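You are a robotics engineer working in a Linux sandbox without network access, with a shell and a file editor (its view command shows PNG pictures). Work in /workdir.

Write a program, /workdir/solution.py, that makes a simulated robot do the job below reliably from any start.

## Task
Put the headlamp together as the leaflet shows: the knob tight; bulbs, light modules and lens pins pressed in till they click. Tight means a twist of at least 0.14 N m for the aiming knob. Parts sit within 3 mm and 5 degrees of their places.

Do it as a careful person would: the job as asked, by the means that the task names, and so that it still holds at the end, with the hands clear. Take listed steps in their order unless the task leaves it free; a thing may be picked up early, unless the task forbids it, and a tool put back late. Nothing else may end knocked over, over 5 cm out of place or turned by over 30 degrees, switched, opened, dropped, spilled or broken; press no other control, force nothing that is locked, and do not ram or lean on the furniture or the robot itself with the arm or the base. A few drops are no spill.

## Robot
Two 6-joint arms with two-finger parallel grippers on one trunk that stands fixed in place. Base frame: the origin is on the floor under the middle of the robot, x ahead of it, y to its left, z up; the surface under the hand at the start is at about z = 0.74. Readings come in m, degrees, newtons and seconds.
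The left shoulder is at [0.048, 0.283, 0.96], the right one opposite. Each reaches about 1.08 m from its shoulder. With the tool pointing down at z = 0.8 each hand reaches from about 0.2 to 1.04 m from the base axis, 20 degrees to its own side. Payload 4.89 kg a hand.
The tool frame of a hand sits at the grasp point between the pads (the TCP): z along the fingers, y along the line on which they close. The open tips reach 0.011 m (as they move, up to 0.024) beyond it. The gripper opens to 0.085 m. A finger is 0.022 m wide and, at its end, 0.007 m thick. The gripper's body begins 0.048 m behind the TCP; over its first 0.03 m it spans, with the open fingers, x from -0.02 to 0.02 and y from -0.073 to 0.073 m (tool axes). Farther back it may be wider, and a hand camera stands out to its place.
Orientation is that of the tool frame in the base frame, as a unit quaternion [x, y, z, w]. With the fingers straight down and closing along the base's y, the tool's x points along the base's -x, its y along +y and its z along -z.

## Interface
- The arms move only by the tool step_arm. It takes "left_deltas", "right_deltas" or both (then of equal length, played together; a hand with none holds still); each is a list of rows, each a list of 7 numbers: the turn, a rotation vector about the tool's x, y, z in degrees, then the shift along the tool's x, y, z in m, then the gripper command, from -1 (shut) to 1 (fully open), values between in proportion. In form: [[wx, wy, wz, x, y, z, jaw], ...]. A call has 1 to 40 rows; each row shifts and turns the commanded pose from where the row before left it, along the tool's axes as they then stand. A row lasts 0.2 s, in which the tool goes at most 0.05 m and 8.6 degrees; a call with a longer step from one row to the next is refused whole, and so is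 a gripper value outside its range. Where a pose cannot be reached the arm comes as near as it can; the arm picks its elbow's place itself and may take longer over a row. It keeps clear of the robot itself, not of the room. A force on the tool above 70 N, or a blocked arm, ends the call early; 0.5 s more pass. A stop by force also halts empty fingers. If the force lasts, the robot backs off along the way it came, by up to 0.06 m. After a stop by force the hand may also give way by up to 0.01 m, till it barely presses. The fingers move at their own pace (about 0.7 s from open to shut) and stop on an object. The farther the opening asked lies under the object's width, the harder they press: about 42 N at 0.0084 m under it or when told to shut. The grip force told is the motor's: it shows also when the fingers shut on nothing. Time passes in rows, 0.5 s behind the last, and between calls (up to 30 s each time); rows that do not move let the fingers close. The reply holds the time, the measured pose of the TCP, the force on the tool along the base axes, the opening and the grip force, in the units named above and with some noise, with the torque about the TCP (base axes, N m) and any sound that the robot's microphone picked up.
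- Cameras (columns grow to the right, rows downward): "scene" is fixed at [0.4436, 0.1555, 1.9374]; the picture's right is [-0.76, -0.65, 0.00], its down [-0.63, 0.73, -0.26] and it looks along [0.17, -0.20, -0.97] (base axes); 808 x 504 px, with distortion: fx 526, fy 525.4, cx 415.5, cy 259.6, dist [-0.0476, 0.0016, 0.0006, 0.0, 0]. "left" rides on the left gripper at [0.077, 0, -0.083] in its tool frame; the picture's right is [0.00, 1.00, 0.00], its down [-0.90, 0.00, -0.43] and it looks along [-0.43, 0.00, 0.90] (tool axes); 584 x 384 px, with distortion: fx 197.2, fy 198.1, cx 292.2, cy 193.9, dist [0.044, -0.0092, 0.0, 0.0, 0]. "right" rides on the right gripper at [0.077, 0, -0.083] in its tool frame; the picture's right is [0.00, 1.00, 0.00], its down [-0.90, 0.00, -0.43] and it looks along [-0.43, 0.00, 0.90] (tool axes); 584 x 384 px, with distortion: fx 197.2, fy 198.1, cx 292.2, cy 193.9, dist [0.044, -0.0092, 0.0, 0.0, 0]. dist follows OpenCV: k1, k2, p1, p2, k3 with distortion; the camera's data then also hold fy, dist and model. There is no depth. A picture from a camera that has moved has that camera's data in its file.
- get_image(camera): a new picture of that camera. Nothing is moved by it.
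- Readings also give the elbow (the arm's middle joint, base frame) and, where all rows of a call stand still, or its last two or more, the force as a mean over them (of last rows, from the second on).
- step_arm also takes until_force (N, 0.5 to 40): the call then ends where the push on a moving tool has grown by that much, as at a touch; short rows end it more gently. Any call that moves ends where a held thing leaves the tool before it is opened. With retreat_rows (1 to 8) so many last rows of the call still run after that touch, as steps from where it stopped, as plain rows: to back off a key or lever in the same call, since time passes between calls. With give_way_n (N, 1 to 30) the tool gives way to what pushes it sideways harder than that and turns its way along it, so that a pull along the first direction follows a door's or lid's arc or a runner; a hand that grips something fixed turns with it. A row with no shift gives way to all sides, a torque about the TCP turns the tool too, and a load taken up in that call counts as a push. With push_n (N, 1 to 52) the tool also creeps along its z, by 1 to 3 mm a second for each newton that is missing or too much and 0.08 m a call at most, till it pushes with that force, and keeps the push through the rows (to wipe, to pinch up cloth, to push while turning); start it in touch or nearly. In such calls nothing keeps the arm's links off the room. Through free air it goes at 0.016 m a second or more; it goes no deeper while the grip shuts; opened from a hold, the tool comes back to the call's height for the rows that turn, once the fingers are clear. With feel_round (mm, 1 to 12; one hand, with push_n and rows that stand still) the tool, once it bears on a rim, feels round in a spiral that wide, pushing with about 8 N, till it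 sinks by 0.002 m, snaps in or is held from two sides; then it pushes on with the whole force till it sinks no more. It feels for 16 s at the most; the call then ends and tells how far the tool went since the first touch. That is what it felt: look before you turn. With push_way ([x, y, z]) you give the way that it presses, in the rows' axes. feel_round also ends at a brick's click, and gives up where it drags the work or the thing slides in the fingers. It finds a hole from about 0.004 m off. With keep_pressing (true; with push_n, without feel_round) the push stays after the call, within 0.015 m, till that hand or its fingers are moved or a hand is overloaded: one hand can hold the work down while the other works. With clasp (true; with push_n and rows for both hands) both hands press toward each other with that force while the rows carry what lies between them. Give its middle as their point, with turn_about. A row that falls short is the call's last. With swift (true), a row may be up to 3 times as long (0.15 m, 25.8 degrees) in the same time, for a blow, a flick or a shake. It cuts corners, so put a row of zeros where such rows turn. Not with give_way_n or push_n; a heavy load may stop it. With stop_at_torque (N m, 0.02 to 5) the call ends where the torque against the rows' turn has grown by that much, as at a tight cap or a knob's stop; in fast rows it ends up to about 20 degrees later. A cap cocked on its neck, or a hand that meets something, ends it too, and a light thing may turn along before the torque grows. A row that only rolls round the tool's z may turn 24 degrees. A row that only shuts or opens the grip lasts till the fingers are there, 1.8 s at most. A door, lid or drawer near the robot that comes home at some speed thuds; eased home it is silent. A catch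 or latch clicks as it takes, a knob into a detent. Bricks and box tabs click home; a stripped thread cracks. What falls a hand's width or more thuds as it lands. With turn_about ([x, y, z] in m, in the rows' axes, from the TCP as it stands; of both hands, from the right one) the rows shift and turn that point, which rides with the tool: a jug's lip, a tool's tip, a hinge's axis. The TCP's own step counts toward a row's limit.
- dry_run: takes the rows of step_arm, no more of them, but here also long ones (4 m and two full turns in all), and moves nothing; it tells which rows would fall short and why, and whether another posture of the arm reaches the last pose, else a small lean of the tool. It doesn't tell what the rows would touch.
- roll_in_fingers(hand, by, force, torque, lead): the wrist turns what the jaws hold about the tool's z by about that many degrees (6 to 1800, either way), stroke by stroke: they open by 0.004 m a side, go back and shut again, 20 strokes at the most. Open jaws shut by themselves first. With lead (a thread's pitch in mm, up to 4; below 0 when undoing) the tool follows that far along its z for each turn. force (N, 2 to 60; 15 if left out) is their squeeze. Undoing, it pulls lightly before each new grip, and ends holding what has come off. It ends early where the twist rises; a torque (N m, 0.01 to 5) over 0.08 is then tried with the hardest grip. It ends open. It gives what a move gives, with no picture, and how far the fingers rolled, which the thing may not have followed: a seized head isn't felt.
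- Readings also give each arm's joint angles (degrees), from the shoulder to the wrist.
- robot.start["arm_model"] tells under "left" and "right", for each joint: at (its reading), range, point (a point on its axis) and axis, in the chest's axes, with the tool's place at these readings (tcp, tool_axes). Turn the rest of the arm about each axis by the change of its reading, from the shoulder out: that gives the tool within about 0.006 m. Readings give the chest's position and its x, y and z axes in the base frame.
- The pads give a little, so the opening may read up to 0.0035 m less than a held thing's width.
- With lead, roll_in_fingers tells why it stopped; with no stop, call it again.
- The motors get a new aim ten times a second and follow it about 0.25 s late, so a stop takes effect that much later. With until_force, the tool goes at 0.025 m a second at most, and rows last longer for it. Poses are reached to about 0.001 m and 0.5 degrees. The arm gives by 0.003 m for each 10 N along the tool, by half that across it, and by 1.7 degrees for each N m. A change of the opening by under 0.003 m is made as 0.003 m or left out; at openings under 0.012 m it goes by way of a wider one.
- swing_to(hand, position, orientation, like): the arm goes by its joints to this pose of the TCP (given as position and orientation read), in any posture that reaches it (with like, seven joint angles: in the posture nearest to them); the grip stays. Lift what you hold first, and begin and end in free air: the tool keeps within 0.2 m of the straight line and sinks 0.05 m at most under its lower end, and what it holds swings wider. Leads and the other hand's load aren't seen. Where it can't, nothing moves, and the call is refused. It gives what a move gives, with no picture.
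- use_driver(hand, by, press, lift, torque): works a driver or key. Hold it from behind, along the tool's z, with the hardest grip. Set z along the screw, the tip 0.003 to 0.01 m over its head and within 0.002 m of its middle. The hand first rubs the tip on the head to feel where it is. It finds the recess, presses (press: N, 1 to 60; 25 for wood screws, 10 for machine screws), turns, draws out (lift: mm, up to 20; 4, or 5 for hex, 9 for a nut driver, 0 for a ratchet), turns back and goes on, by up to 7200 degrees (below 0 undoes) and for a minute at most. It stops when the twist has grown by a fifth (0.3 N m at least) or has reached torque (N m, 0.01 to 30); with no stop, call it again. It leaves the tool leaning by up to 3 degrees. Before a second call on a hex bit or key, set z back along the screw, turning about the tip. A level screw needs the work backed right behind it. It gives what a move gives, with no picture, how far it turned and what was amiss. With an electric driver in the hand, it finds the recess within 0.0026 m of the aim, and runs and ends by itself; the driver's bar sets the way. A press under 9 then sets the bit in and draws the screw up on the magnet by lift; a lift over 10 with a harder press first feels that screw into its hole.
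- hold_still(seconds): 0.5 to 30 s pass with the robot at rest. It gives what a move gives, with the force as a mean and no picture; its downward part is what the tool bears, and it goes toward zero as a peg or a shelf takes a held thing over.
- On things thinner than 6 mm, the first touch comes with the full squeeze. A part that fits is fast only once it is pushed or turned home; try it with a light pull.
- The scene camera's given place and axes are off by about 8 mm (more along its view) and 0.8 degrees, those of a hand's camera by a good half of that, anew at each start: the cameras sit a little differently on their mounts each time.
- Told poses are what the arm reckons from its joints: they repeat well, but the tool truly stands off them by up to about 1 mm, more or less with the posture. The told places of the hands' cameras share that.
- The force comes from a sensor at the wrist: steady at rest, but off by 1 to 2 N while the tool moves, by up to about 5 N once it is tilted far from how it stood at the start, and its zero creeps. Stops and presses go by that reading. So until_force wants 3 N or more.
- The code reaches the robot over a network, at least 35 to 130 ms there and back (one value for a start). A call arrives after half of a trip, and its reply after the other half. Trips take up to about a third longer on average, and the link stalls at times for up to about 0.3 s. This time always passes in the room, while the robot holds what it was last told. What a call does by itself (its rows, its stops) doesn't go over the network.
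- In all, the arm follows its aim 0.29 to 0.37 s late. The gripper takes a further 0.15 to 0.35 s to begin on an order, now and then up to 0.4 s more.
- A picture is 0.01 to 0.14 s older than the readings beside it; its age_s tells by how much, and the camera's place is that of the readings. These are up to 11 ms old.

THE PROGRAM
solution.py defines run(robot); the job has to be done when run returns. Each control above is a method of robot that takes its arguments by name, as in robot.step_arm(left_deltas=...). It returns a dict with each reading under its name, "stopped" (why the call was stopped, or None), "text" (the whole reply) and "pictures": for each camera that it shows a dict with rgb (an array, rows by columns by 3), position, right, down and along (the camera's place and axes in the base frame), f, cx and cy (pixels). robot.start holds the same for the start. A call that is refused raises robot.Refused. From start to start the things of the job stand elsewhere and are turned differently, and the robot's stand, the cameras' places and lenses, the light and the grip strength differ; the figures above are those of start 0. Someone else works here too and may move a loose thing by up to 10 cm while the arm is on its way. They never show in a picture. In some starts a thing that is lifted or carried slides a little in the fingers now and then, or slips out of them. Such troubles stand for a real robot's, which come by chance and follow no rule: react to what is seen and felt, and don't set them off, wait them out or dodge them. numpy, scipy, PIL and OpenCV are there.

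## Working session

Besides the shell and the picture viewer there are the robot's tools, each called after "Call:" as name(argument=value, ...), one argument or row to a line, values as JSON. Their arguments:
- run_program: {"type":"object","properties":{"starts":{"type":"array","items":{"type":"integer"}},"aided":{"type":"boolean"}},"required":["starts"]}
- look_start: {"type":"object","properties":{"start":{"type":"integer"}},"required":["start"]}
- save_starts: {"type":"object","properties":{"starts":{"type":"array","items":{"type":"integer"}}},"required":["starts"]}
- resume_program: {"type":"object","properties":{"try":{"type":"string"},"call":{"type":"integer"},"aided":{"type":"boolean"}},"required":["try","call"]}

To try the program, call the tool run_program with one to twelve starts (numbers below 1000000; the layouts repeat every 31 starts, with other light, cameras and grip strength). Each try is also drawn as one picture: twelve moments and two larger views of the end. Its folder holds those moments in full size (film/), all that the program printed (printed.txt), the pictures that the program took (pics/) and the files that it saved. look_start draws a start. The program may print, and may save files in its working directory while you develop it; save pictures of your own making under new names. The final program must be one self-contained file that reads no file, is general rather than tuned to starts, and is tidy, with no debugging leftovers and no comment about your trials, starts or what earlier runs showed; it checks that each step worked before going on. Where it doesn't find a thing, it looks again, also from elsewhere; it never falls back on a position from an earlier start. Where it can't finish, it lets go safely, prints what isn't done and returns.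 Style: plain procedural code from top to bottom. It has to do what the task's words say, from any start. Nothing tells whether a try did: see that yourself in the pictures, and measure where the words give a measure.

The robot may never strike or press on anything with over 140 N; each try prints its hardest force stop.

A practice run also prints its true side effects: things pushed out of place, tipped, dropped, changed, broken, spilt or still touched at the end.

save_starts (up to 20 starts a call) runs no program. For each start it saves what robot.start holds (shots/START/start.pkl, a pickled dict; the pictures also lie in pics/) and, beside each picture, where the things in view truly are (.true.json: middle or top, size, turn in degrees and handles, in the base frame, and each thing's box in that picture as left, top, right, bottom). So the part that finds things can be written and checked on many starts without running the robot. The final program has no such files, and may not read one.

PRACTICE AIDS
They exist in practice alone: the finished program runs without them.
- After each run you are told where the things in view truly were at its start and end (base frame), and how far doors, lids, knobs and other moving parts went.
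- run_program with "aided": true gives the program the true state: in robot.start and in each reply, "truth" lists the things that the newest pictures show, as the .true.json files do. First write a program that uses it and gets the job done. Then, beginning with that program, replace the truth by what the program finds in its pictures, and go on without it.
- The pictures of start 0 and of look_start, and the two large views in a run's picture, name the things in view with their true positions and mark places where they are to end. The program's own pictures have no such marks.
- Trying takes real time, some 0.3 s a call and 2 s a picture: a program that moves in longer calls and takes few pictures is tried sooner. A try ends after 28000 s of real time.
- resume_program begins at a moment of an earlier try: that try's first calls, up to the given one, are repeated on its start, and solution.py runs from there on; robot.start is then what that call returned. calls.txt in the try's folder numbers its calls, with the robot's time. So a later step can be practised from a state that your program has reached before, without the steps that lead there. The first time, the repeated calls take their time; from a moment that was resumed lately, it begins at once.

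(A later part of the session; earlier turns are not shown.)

Call:
run_program(
  starts=[0,2,3,4,10,12,16,19,28],
)

```text
start 0: the program ran to its end; ended at 98 s after 41 calls; force stops 0; side effects: none; picture: runs/015_start0/film.png
truly, at the start (base frame, m): reflector bowl middle [0.728, 0.123, 0.758], turned -6.0 degrees; reflector bowl middle [0.864, 0.13, 0.758], turned 83.0 degrees; reflector bowl middle [0.883, 0.026, 0.758], turned 155.0 degrees; projector lens middle [0.677, 0.428, 0.753], turned -37.0 degrees; amber cover middle [0.849, 0.268, 0.748], turned -155.0 degrees; headlamp mask middle [0.587, -0.026, 0.756], turned -88.0 degrees; polished headlamp lens middle [0.793, -0.379, 0.765], turned 105.0 degrees; white bulb middle [0.77, 0.447, 0.748], turned 122.0 degrees; white bulb middle [0.629, 0.134, 0.748], turned 104.0 degrees; amber bulb middle [0.486, 0.307, 0.748], turned 98.0 degrees; running light module middle [0.537, -0.178, 0.747], turned -170.0 degrees; running light module middle [0.851, -0.183, 0.747], turned 121.0 degrees; running light module middle [0.5, -0.239, 0.747], turned 148.0 degrees; running light module middle [0.51, -0.398, 0.747], turned 0.0 degrees; lens pin middle [0.527, -0.508, 0.748], turned -107.0 degrees; lens pin middle [0.582, -0.52, 0.748], turned -79.0 degrees
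truly, at the end (base frame, m): reflector bowl middle [0.728, 0.123, 0.758], turned -6.0 degrees; reflector bowl middle [0.864, 0.13, 0.758], turned 83.0 degrees; reflector bowl middle [0.883, 0.026, 0.758], turned 155.0 degrees; projector lens middle [0.677, 0.428, 0.753], turned -37.0 degrees; amber cover middle [0.849, 0.268, 0.748], turned -155.0 degrees; headlamp mask middle [0.587, -0.026, 0.756], turned -88.0 degrees; polished headlamp lens middle [0.793, -0.379, 0.765], turned 105.0 degrees; white bulb middle [0.77, 0.447, 0.748], turned 122.0 degrees; white bulb middle [0.629, 0.134, 0.748], turned 104.0 degrees; amber bulb middle [0.486, 0.307, 0.748], turned 98.0 degrees; running light module middle [0.537, -0.178, 0.747], turned -170.0 degrees; running light module middle [0.851, -0.183, 0.747], turned 121.0 degrees; running light module middle [0.5, -0.239, 0.747], turned 148.0 degrees; running light module middle [0.51, -0.398, 0.747], turned 0.0 degrees; lens pin middle [0.527, -0.508, 0.748], turned -107.0 degrees; lens pin middle [0.582, -0.52, 0.748], turned -79.0 degrees
bench 0.5748096 [755. -35. 740.]

start 2: the program ran to its end; ended at 99 s after 41 calls; force stops 0; side effects: none; picture: runs/015_start2/film.png
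truly, at the start (base frame, m): reflector bowl middle [0.644, 0.421, 0.758], turned -158.0 degrees; reflector bowl middle [0.519, 0.397, 0.758], turned -22.0 degrees; reflector bowl middle [0.745, 0.133, 0.758], turned 138.0 degrees; projector lens middle [0.491, 0.259, 0.771], turned -84.0 degrees; amber cover middle [0.422, 0.107, 0.758], turned -106.0 degrees; headlamp mask middle [0.48, -0.03, 0.756], turned -90.0 degrees; polished headlamp lens middle [0.751, -0.372, 0.766], turned 1.0 degrees; white bulb middle [0.739, 0.229, 0.748], turned 6.0 degrees; white bulb middle [0.565, 0.131, 0.748], turned 118.0 degrees; amber bulb middle [0.79, 0.261, 0.748], turned -136.0 degrees; running light module middle [0.437, -0.486, 0.747], turned -13.0 degrees; running light module middle [0.575, -0.242, 0.747], turned 26.0 degrees; running light module middle [0.497, -0.342, 0.77], turned -90.0 degrees; running light module middle [0.615, -0.554, 0.747], turned 37.0 degrees; lens pin middle [0.458, -0.187, 0.748], turned 92.0 degrees; lens pin middle [0.414, -0.2, 0.748], turned 24.0 degrees
truly, at the end (base frame, m): reflector bowl middle [0.644, 0.421, 0.758], turned -158.0 degrees; reflector bowl middle [0.519, 0.397, 0.758], turned -22.0 degrees; reflector bowl middle [0.745, 0.133, 0.758], turned 138.0 degrees; projector lens middle [0.491, 0.259, 0.771], turned -84.0 degrees; amber cover middle [0.422, 0.107, 0.758], turned -106.0 degrees; headlamp mask middle [0.48, -0.03, 0.756], turned -90.0 degrees; polished headlamp lens middle [0.751, -0.372, 0.766], turned 1.0 degrees; white bulb middle [0.739, 0.229, 0.748], turned 6.0 degrees; white bulb middle [0.565, 0.131, 0.748], turned 118.0 degrees; amber bulb middle [0.79, 0.261, 0.748], turned -136.0 degrees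; running light module middle [0.437, -0.486, 0.747], turned -13.0 degrees; running light module middle [0.575, -0.242, 0.747], turned 26.0 degrees; running light module middle [0.497, -0.342, 0.77], turned -90.0 degrees; running light module middle [0.615, -0.554, 0.747], turned 37.0 degrees; lens pin middle [0.458, -0.187, 0.748], turned 92.0 degrees; lens pin middle [0.414, -0.2, 0.748], turned 24.0 degrees
bench 0.5395815 [660. -20. 740.]

start 3: the program ran to its end; ended at 97 s after 41 calls; force stops 0; side effects: none; picture: runs/015_start3/film.png
truly, at the start (base frame, m): reflector bowl middle [0.884, 0.225, 0.758], turned -127.0 degrees; reflector bowl middle [0.882, 0.334, 0.758], turned 159.0 degrees; reflector bowl middle [0.667, 0.46, 0.758], turned 152.0 degrees; projector lens middle [0.833, 0.429, 0.764], turned -21.0 degrees; amber cover middle [0.598, -0.054, 0.748], turned 148.0 degrees; headlamp mask middle [0.58, 0.02, 0.756], turned -90.0 degrees; polished headlamp lens middle [0.825, -0.302, 0.765], turned -89.0 degrees; white bulb middle [0.564, 0.468, 0.748], turned 127.0 degrees; white bulb middle [0.576, 0.173, 0.748], turned 70.0 degrees; amber bulb middle [0.709, 0.177, 0.748], turned -86.0 degrees; running light module middle [0.521, -0.146, 0.747], turned 180.0 degrees; running light module middle [0.593, -0.141, 0.747], turned -148.0 degrees; running light module middle [0.685, -0.436, 0.747], turned 12.0 degrees; running light module middle [0.702, -0.124, 0.755], turned -99.0 degrees; lens pin middle [0.662, 0.016, 0.746], turned 175.0 degrees; lens pin middle [0.689, -0.195, 0.748], turned 175.0 degrees
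truly, at the end (base frame, m): reflector bowl middle [0.884, 0.225, 0.758], turned -127.0 degrees; reflector bowl middle [0.882, 0.334, 0.758], turned 159.0 degrees; reflector bowl middle [0.667, 0.46, 0.758], turned 152.0 degrees; projector lens middle [0.833, 0.429, 0.764], turned -21.0 degrees; amber cover middle [0.598, -0.054, 0.748], turned 148.0 degrees; headlamp mask middle [0.58, 0.02, 0.756], turned -90.0 degrees; polished headlamp lens middle [0.825, -0.302, 0.765], turned -89.0 degrees; white bulb middle [0.564, 0.468, 0.748], turned 127.0 degrees; white bulb middle [0.576, 0.173, 0.748], turned 70.0 degrees; amber bulb middle [0.709, 0.177, 0.748], turned -86.0 degrees; running light module middle [0.521, -0.146, 0.747], turned 180.0 degrees; running light module middle [0.593, -0.141, 0.747], turned -148.0 degrees; running light module middle [0.685, -0.436, 0.747], turned 12.0 degrees; running light module middle [0.702, -0.124, 0.755], turned -99.0 degrees; lens pin middle [0.662, 0.016, 0.746], turned 175.0 degrees; lens pin middle [0.689, -0.195, 0.748], turned 175.0 degrees
bench 0.5353394 [750.  25. 740.]

start 4: the program ran to its end; ended at 87 s after 40 calls; force stops 0; side effects: none; picture: runs/015_start4/film.png
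truly, at the start (base frame, m): reflector bowl middle [0.488, 0.552, 0.758], turned -94.0 degrees; reflector bowl middle [0.729, 0.395, 0.758], turned -57.0 degrees; reflector bowl middle [0.647, 0.565, 0.758], turned 132.0 degrees; projector lens middle [0.432, 0.263, 0.76], turned -149.0 degrees; amber cover middle [0.385, 0.138, 0.77], turned 53.0 degrees; headlamp mask middle [0.434, 0.16, 0.757], turned -89.0 degrees; polished headlamp lens middle [0.687, -0.251, 0.765], turned -9.0 degrees; white bulb middle [0.665, 0.252, 0.757], turned 164.0 degrees; white bulb middle [0.366, 0.414, 0.748], turned -103.0 degrees; amber bulb middle [0.599, 0.255, 0.757], turned 163.0 degrees; running light module middle [0.648, -0.092, 0.747], turned -109.0 degrees; running light module middle [0.709, -0.017, 0.747], turned 61.0 degrees; running light module middle [0.575, -0.045, 0.754], turned 3.0 degrees; running light module middle [0.52, -0.305, 0.747], turned 64.0 degrees; lens pin middle [0.511, -0.043, 0.748], turned -92.0 degrees; lens pin middle [0.428, -0.004, 0.748], turned 127.0 degrees
truly, at the end (base frame, m): reflector bowl middle [0.488, 0.552, 0.758], turned -94.0 degrees; reflector bowl middle [0.729, 0.395, 0.758], turned -57.0 degrees; reflector bowl middle [0.647, 0.565, 0.758], turned 132.0 degrees; projector lens middle [0.432, 0.263, 0.76], turned -149.0 degrees; amber cover middle [0.385, 0.138, 0.77], turned 53.0 degrees; headlamp mask middle [0.434, 0.16, 0.757], turned -89.0 degrees; polished headlamp lens middle [0.687, -0.251, 0.765], turned -9.0 degrees; white bulb middle [0.665, 0.252, 0.757], turned 164.0 degrees; white bulb middle [0.366, 0.414, 0.748], turned -103.0 degrees; amber bulb middle [0.599, 0.255, 0.757], turned 163.0 degrees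; running light module middle [0.648, -0.092, 0.747], turned -109.0 degrees; running light module middle [0.709, -0.017, 0.747], turned 61.0 degrees; running light module middle [0.575, -0.045, 0.754], turned 3.0 degrees; running light module middle [0.52, -0.305, 0.747], turned 64.0 degrees; lens pin middle [0.511, -0.043, 0.748], turned -92.0 degrees; lens pin middle [0.428, -0.004, 0.748], turned 127.0 degrees
bench 0.6064195 [600. 120. 740.]

start 10: the program ran to its end; ended at 86 s after 40 calls; force stops 0; side effects: none; picture: runs/015_start10/film.png
truly, at the start (base frame, m): reflector bowl middle [0.611, 0.547, 0.758], turned 20.0 degrees; reflector bowl middle [0.75, 0.28, 0.759], turned 136.0 degrees; reflector bowl middle [0.821, 0.518, 0.76], turned -153.0 degrees; projector lens middle [0.824, 0.38, 0.753], turned 150.0 degrees; amber cover middle [0.585, 0.09, 0.767], turned 101.0 degrees; headlamp mask middle [0.537, 0.085, 0.756], turned -79.0 degrees; polished headlamp lens middle [0.765, -0.242, 0.766], turned -12.0 degrees; white bulb middle [0.463, 0.292, 0.748], turned -164.0 degrees; white bulb middle [0.819, 0.12, 0.748], turned 141.0 degrees; amber bulb middle [0.515, 0.255, 0.748], turned 160.0 degrees; running light module middle [0.563, -0.333, 0.747], turned -133.0 degrees; running light module middle [0.806, -0.02, 0.747], turned 134.0 degrees; running light module middle [0.49, -0.367, 0.747], turned 66.0 degrees; running light module middle [0.77, -0.05, 0.759], turned 90.0 degrees; lens pin middle [0.669, -0.093, 0.748], turned -9.0 degrees; lens pin middle [0.83, -0.09, 0.748], turned 6.0 degrees
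truly, at the end (base frame, m): reflector bowl middle [0.611, 0.547, 0.758], turned 20.0 degrees; reflector bowl middle [0.75, 0.28, 0.759], turned 136.0 degrees; reflector bowl middle [0.821, 0.518, 0.76], turned -153.0 degrees; projector lens middle [0.824, 0.38, 0.753], turned 150.0 degrees; amber cover middle [0.585, 0.09, 0.767], turned 101.0 degrees; headlamp mask middle [0.537, 0.085, 0.756], turned -79.0 degrees; polished headlamp lens middle [0.765, -0.242, 0.766], turned -12.0 degrees; white bulb middle [0.463, 0.292, 0.748], turned -164.0 degrees; white bulb middle [0.819, 0.12, 0.748], turned 141.0 degrees; amber bulb middle [0.515, 0.255, 0.748], turned 160.0 degrees; running light module middle [0.563, -0.333, 0.747], turned -133.0 degrees; running light module middle [0.806, -0.02, 0.747], turned 134.0 degrees; running light module middle [0.49, -0.367, 0.747], turned 66.0 degrees; running light module middle [0.77, -0.05, 0.759], turned 90.0 degrees; lens pin middle [0.669, -0.093, 0.748], turned -9.0 degrees; lens pin middle [0.83, -0.09, 0.748], turned 6.0 degrees
bench 0.53073937 [705. 115. 740.]

start 12: the program ran to its end; ended at 85 s after 40 calls; force stops 0; side effects: none; picture: runs/015_start12/film.png
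truly, at the start (base frame, m): reflector bowl middle [0.848, 0.257, 0.758], turned 104.0 degrees; reflector bowl middle [0.785, 0.36, 0.77], turned -90.0 degrees; reflector bowl middle [0.863, 0.427, 0.758], turned -2.0 degrees; projector lens middle [0.603, 0.196, 0.761], turned -171.0 degrees; amber cover middle [0.51, 0.328, 0.748], turned 106.0 degrees; headlamp mask middle [0.587, 0.099, 0.758], turned -91.0 degrees; polished headlamp lens middle [0.784, -0.31, 0.765], turned 97.0 degrees; white bulb middle [0.946, 0.323, 0.749], turned -164.0 degrees; white bulb middle [0.634, 0.481, 0.748], turned 113.0 degrees; amber bulb middle [0.799, 0.529, 0.748], turned -21.0 degrees; running light module middle [0.551, -0.068, 0.747], turned -32.0 degrees; running light module middle [0.675, -0.065, 0.752], turned -173.0 degrees; running light module middle [0.641, -0.233, 0.747], turned -5.0 degrees; running light module middle [0.606, -0.431, 0.747], turned -74.0 degrees; lens pin middle [0.598, -0.149, 0.759], turned 96.0 degrees; lens pin middle [0.498, -0.047, 0.748], turned -91.0 degrees
truly, at the end (base frame, m): reflector bowl middle [0.848, 0.257, 0.758], turned 104.0 degrees; reflector bowl middle [0.785, 0.36, 0.77], turned -90.0 degrees; reflector bowl middle [0.863, 0.427, 0.758], turned -2.0 degrees; projector lens middle [0.603, 0.196, 0.761], turned -171.0 degrees; amber cover middle [0.51, 0.328, 0.748], turned 106.0 degrees; headlamp mask middle [0.587, 0.099, 0.758], turned -91.0 degrees; polished headlamp lens middle [0.784, -0.31, 0.765], turned 97.0 degrees; white bulb middle [0.946, 0.323, 0.749], turned -164.0 degrees; white bulb middle [0.634, 0.481, 0.748], turned 113.0 degrees; amber bulb middle [0.799, 0.529, 0.748], turned -21.0 degrees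; running light module middle [0.551, -0.068, 0.747], turned -32.0 degrees; running light module middle [0.675, -0.065, 0.752], turned -173.0 degrees; running light module middle [0.641, -0.233, 0.747], turned -5.0 degrees; running light module middle [0.606, -0.431, 0.747], turned -74.0 degrees; lens pin middle [0.598, -0.149, 0.759], turned 96.0 degrees; lens pin middle [0.498, -0.047, 0.748], turned -91.0 degrees
bench 0.4623075 [745.  65. 740.]

start 16: the program ran to its end; ended at 85 s after 39 calls; force stops 0; side effects: none; picture: runs/015_start16/film.png
truly, at the start (base frame, m): reflector bowl middle [0.706, 0.525, 0.758], turned 170.0 degrees; reflector bowl middle [0.628, 0.562, 0.76], turned -10.0 degrees; reflector bowl middle [0.711, 0.32, 0.76], turned 49.0 degrees; projector lens middle [0.459, 0.263, 0.763], turned -166.0 degrees; amber cover middle [0.509, 0.419, 0.766], turned 64.0 degrees; headlamp mask middle [0.43, 0.12, 0.756], turned -90.0 degrees; polished headlamp lens middle [0.662, -0.273, 0.765], turned -117.0 degrees; white bulb middle [0.373, 0.387, 0.748], turned 159.0 degrees; white bulb middle [0.51, 0.545, 0.748], turned 111.0 degrees; amber bulb middle [0.559, 0.58, 0.748], turned 145.0 degrees; running light module middle [0.703, -0.02, 0.747], turned -116.0 degrees; running light module middle [0.511, 0.013, 0.747], turned 144.0 degrees; running light module middle [0.499, -0.028, 0.747], turned -34.0 degrees; running light module middle [0.412, -0.328, 0.747], turned -127.0 degrees; lens pin middle [0.486, -0.094, 0.748], turned 101.0 degrees; lens pin middle [0.492, -0.281, 0.748], turned 83.0 degrees
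truly, at the end (base frame, m): reflector bowl middle [0.706, 0.525, 0.758], turned 170.0 degrees; reflector bowl middle [0.628, 0.562, 0.76], turned -10.0 degrees; reflector bowl middle [0.711, 0.32, 0.76], turned 49.0 degrees; projector lens middle [0.459, 0.263, 0.763], turned -166.0 degrees; amber cover middle [0.509, 0.419, 0.766], turned 64.0 degrees; headlamp mask middle [0.43, 0.12, 0.756], turned -90.0 degrees; polished headlamp lens middle [0.662, -0.273, 0.765], turned -117.0 degrees; white bulb middle [0.373, 0.387, 0.748], turned 159.0 degrees; white bulb middle [0.51, 0.545, 0.748], turned 111.0 degrees; amber bulb middle [0.559, 0.58, 0.748], turned 145.0 degrees; running light module middle [0.703, -0.02, 0.747], turned -116.0 degrees; running light module middle [0.511, 0.013, 0.747], turned 144.0 degrees; running light module middle [0.499, -0.028, 0.747], turned -34.0 degrees; running light module middle [0.412, -0.328, 0.747], turned -127.0 degrees; lens pin middle [0.486, -0.094, 0.748], turned 101.0 degrees; lens pin middle [0.492, -0.281, 0.748], turned 83.0 degrees
bench 0.5906078 [595. 115. 740.]

start 19: the program ran to its end; ended at 66 s after 33 calls; force stops 0; side effects: none; picture: runs/015_start19/film.png
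truly, at the start (base frame, m): reflector bowl middle [0.92, -0.125, 0.758], turned -40.0 degrees; reflector bowl middle [0.927, -0.37, 0.758], turned -27.0 degrees; reflector bowl middle [0.827, -0.353, 0.77], turned -136.0 degrees; projector lens middle [0.886, -0.224, 0.771], turned -58.0 degrees; amber cover middle [1.013, -0.186, 0.748], turned -67.0 degrees; headlamp mask middle [0.532, -0.354, 0.756], turned -137.0 degrees; polished headlamp lens middle [0.432, -0.806, 0.765], turned 44.0 degrees; white bulb middle [0.838, -0.445, 0.749], turned 111.0 degrees; white bulb middle [0.764, -0.554, 0.748], turned -152.0 degrees; amber bulb middle [0.853, -0.064, 0.748], turned 61.0 degrees; running light module middle [0.469, -0.591, 0.747], turned -43.0 degrees; running light module middle [0.501, -0.652, 0.747], turned -138.0 degrees; running light module middle [0.158, -0.704, 0.747], turned -131.0 degrees; running light module middle [0.682, -0.67, 0.747], turned -125.0 degrees; lens pin middle [0.268, -0.752, 0.748], turned 108.0 degrees; lens pin middle [0.254, -0.539, 0.748], turned -49.0 degrees
truly, at the end (base frame, m): reflector bowl middle [0.92, -0.125, 0.758], turned -40.0 degrees; reflector bowl middle [0.927, -0.37, 0.758], turned -27.0 degrees; reflector bowl middle [0.827, -0.353, 0.77], turned -136.0 degrees; projector lens middle [0.886, -0.224, 0.771], turned -58.0 degrees; amber cover middle [1.013, -0.186, 0.748], turned -67.0 degrees; headlamp mask middle [0.532, -0.354, 0.756], turned -137.0 degrees; polished headlamp lens middle [0.432, -0.806, 0.765], turned 44.0 degrees; white bulb middle [0.838, -0.445, 0.749], turned 111.0 degrees; white bulb middle [0.764, -0.554, 0.748], turned -152.0 degrees; amber bulb middle [0.853, -0.064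, 0.748], turned 61.0 degrees; running light module middle [0.469, -0.591, 0.747], turned -43.0 degrees; running light module middle [0.501, -0.652, 0.747], turned -138.0 degrees; running light module middle [0.158, -0.704, 0.747], turned -131.0 degrees; running light module middle [0.682, -0.67, 0.747], turned -125.0 degrees; lens pin middle [0.268, -0.752, 0.748], turned 108.0 degrees; lens pin middle [0.254, -0.539, 0.748], turned -49.0 degrees
bench 0.53563946 [ 665. -480.  740.]

start 28: the program ran to its end; ended at 85 s after 39 calls; force stops 0; side effects: none; picture: runs/015_start28/film.png
truly, at the start (base frame, m): reflector bowl middle [0.587, 0.447, 0.758], turned 147.0 degrees; reflector bowl middle [0.79, 0.461, 0.76], turned 39.0 degrees; reflector bowl middle [0.706, 0.179, 0.759], turned -155.0 degrees; projector lens middle [0.573, 0.135, 0.772], turned 14.0 degrees; amber cover middle [0.562, -0.012, 0.767], turned 164.0 degrees; headlamp mask middle [0.583, 0.025, 0.756], turned -88.0 degrees; polished headlamp lens middle [0.766, -0.284, 0.77], turned 90.0 degrees; white bulb middle [0.953, 0.313, 0.748], turned 125.0 degrees; white bulb middle [0.777, 0.18, 0.748], turned -28.0 degrees; amber bulb middle [0.507, 0.242, 0.748], turned -165.0 degrees; running light module middle [0.496, -0.352, 0.747], turned 14.0 degrees; running light module middle [0.642, -0.287, 0.747], turned -163.0 degrees; running light module middle [0.623, -0.522, 0.747], turned 37.0 degrees; running light module middle [0.512, -0.127, 0.747], turned 104.0 degrees; lens pin middle [0.643, -0.352, 0.748], turned 23.0 degrees; lens pin middle [0.495, -0.212, 0.748], turned -161.0 degrees
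truly, at the end (base frame, m): reflector bowl middle [0.587, 0.447, 0.758], turned 147.0 degrees; reflector bowl middle [0.79, 0.461, 0.76], turned 39.0 degrees; reflector bowl middle [0.706, 0.179, 0.759], turned -155.0 degrees; projector lens middle [0.573, 0.135, 0.772], turned 14.0 degrees; amber cover middle [0.562, -0.012, 0.767], turned 164.0 degrees; headlamp mask middle [0.583, 0.025, 0.756], turned -88.0 degrees; polished headlamp lens middle [0.766, -0.284, 0.77], turned 90.0 degrees; white bulb middle [0.953, 0.313, 0.748], turned 125.0 degrees; white bulb middle [0.777, 0.18, 0.748], turned -28.0 degrees; amber bulb middle [0.507, 0.242, 0.748], turned -165.0 degrees; running light module middle [0.496, -0.352, 0.747], turned 14.0 degrees; running light module middle [0.642, -0.287, 0.747], turned -163.0 degrees; running light module middle [0.623, -0.522, 0.747], turned 37.0 degrees; running light module middle [0.512, -0.127, 0.747], turned 104.0 degrees; lens pin middle [0.643, -0.352, 0.748], turned 23.0 degrees; lens pin middle [0.495, -0.212, 0.748], turned -161.0 degrees
bench 0.4312423 [755.  45. 740.]
```

```bash
cd /workdir && wc -l src/*.py dev/*.py && cat src/10_shapes.py
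```

```text
  154 src/10_shapes.py
   70 src/20_arm.py
   96 src/25_room.py
  137 src/30_motion.py
  150 src/40_views.py
   28 src/45_look.py
   10 dev/b1.py
   30 dev/ba.py
   33 dev/base0.py
   29 dev/cam.py
   32 dev/collect.py
   28 dev/e1.py
   11 dev/e10.py
   62 dev/e2.py
   19 dev/e3.py
   19 dev/e4.py
    5 dev/e5.py
   14 dev/e6.py
   28 dev/e7.py
   32 dev/e8.py
   31 dev/e9.py
  116 dev/eng.py
   28 dev/explore.py
   21 dev/g1.py
   39 dev/g2.py
   31 dev/g3.py
   19 dev/g4.py
   20 dev/g5.py
   23 dev/kin.py
   20 dev/lib.py
   12 dev/mont.py
   31 dev/mv.py
   21 dev/t1.py
   18 dev/t2.py
   25 dev/t3.py
   31 dev/x.py
 1473 total
"""Assembles the headlamp as its leaflet shows.

Lengths are in mm and angles in degrees. Poses are 4x4 matrices in the bench frame: its origin lies on
the table under the middle of the housing, x points away from the robot, y to the left and z up.
"""
import cv2
import numpy as np
from scipy.spatial.transform import Rotation

UP = np.array([0.0, 0.0, 1.0])
S = {}  # what the program knows: robot, readings, calibration of each arm, the loose things


# ---------------------------------------------------------------- poses

def pose(p=(0, 0, 0), R=np.eye(3)):
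    p, R = np.asarray(p, float), np.asarray(R, float)
    T = np.zeros(np.broadcast_shapes(p.shape[:-1], R.shape[:-2]) + (4, 4))
    T[..., :3, :3], T[..., :3, 3], T[..., 3, 3] = R, p, 1
    return T


def turn(axis, angle):
    """Rotation matrices about the axis "x", "y" or "z"."""
    i = "xyz".index(axis)
    j, k = (i + 1) % 3, (i + 2) % 3
    a = np.radians(angle)
    R = np.zeros(np.shape(a) + (3, 3))
    R[..., i, i], R[..., j, j], R[..., k, k] = 1, np.cos(a), np.cos(a)
    R[..., j, k], R[..., k, j] = -np.sin(a), np.sin(a)
    return R


def twist(vector):
    return Rotation.from_rotvec(vector, degrees=True).as_matrix()


def angle_of(R):
    return np.degrees(np.arccos(np.clip((np.trace(R, axis1=-2, axis2=-1) - 1) / 2, -1, 1)))


def inverse(T):
    R = np.swapaxes(T[..., :3, :3], -1, -2)
    return pose(-(R @ T[..., :3, 3:])[..., 0], R)


def carry(T, points):
    return points @ np.swapaxes(T[..., :3, :3], -1, -2) + (T[..., None, :3, 3] if np.ndim(points) > 1 else T[..., :3, 3])


def shifted(T, by):
    return pose(T[..., :3, 3] + by, T[..., :3, :3])


def unit(v):
    return v / (np.linalg.norm(v, axis=-1, keepdims=True) + 1e-9)


def grid(*axes):
    return np.stack(np.meshgrid(*axes, indexing="ij"), -1).reshape(-1, len(axes)).astype(float)


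# ---------------------------------------------------------------- shapes of the fixtures and the parts

def box(x, y, z0, z1, length, width, colour):
    return "box", x, y, z0, z1, length / 2, width / 2, colour


def cone(x, y, z0, z1, bottom, top, colour):
    return "cone", x, y, z0, z1, bottom / 2, top / 2, colour


def rod(x, y, z0, z1, diameter, colour):
    return cone(x, y, z0, z1, diameter, diameter, colour)


SOCKETS = [(17, 74), (17, 0), (17, -74)]
SLOTS = [(-36, 78), (-36, 26), (-36, -26), (-36, -78)]
EARS = [(76, 70), (76, -70), (-76, 70), (-76, -70)]
STUD = (0, -147)
BULB_HOLDERS = [(-60, y) for y in (215, 290, 365)]
BOWL_HOLDERS = [(30, y) for y in (215, 290, 365)]
MODULE_HOLDERS = [(-158, y) for y in (-220, -266, -312, -358)]
PIN_HOLDERS = [(-205, y) for y in (-220, -266, -312, -358)]
TABLE = (-274, 420, -600, 600)

HOUSING = ([box(0, -13, 0, 8, 140, 293, "wood"), box(0, 0, 8, 67, 120, 244, "dark"), box(0, -141, 8, 50, 32, 38, "dark"),
            box(0, 0, 8, 29, 138, 49, "clamp"), rod(*STUD, 50, 61.5, 5.5, "metal")]
           + [box(x, y, 45.5, 61, 32, 23.6, "dark") for x, y in EARS]
           + [box(0, 0, 36.5, 67, 108, 232, "hole")]
           + [rod(x, y, 45.5, 61, 6.5, "hole") for x, y in EARS]
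           + [rod(x, y, 28, 36.5, 26.8, "hole") for x, y in SOCKETS]
           + [rod(x, y, 15, 28, 12.3, "hole") for x, y in SOCKETS]
           + [box(x, y, 25, 36.5, 6.5, 12.4, "hole") for x, y in SLOTS])
LEFT_BOARD = ([box(-75, 290, 0, 18, 280, 220, "wood")]
              + [rod(x, y, 5, 18, 13, "hole") for x, y in BULB_HOLDERS]
              + [rod(x, y, 12, 18, 28, "hole") for x, y in BOWL_HOLDERS])
RIGHT_BOARD = ([box(-180, -300, 0, 16, 96, 220, "wood")]
               + [box(x, y, 5, 16, 7.3, 13.3, "hole") for x, y in MODULE_HOLDERS]
               + [rod(x, y, 3, 16, 6.5, "hole") for x, y in PIN_HOLDERS])
RAILS = [box(0, -325 + y, 0, 14, 142, 12, "wood") for y in (-40, 40)]
FIXTURES = [HOUSING, LEFT_BOARD, RIGHT_BOARD, RAILS]


def depth(shape, points):
    """Signed distance from the shape's surface, below zero inside."""
    d = np.full(points.shape[:-1], 1e3)
    for form, x, y, z0, z1, a, b, colour in shape:
        X, Y, Z = points[..., 0] - x, points[..., 1] - y, points[..., 2]
        if form == "box":
            e = np.maximum(abs(X) - a, abs(Y) - b)
        else:
            radius = a + (b - a) * np.clip((Z - z0) / (z1 - z0), 0, 1)
            e = (np.hypot(X, Y) - radius) * (z1 - z0) / np.hypot(z1 - z0, b - a)
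        if colour == "hole":
            d = np.maximum(d, -np.maximum(e, np.maximum(z0 - Z, Z - z1 - 3)))
        else:
            d = np.minimum(d, np.maximum(e, np.maximum(z0 - Z, Z - z1)))
    return d


def outline(shape, eye, step):
    """Points on the edges and silhouettes that show from the eye, and their directions."""
    points, ways = [], []

    def line(p, q):
        p, q = np.array(p, float), np.array(q, float)
        n = max(1, int(np.linalg.norm(q - p) / step))
        points.append(p + (np.arange(n)[:, None] + 0.5) / n * (q - p))
        ways.append(np.tile(unit(q - p), (n, 1)))

    for form, x, y, z0, z1, a, b, colour in shape:
        if form == "box":
            corners = [(x - a, y - b), (x + a, y - b), (x + a, y + b), (x - a, y + b)]
            for i in range(4):
                line((*corners[i - 1], z0), (*corners[i], z0))
                line((*corners[i - 1], z1), (*corners[i], z1))
                line((*corners[i], z0), (*corners[i], z1))
            continue
        for radius, z in ((a, z0), (b, z1)):
            t = np.linspace(0, 2 * np.pi, max(10, int(2 * np.pi * radius / step)), endpoint=False)
            points.append(np.c_[x + radius * np.cos(t), y + radius * np.sin(t), np.full_like(t, z)])
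            ways.append(np.c_[-np.sin(t), np.cos(t), 0 * t])
        cosine = (a + (b - a) * (eye[2] - z0) / (z1 - z0)) / (np.hypot(eye[0] - x, eye[1] - y) + 1e-6)
        if colour != "hole" and abs(cosine) < 1:
            for t in np.arctan2(eye[1] - y, eye[0] - x) + np.arccos(cosine) * np.array([-1, 1]):
                line((x + a * np.cos(t), y + a * np.sin(t), z0), (x + b * np.cos(t), y + b * np.sin(t), z1))
    points, ways = np.concatenate(points), np.concatenate(ways)
    steps = np.array([1.5, 3, 5, 8, 12, 17, 23, 30, 38, 47, 58, 70, 85])
    sight = points[:, None] + steps[:, None] * unit(eye - points)[:, None]
    seen = (abs(depth(shape, points)) < 0.3) & (depth(shape, sight).min(1) > -0.1)
    return points[seen], ways[seen]
```

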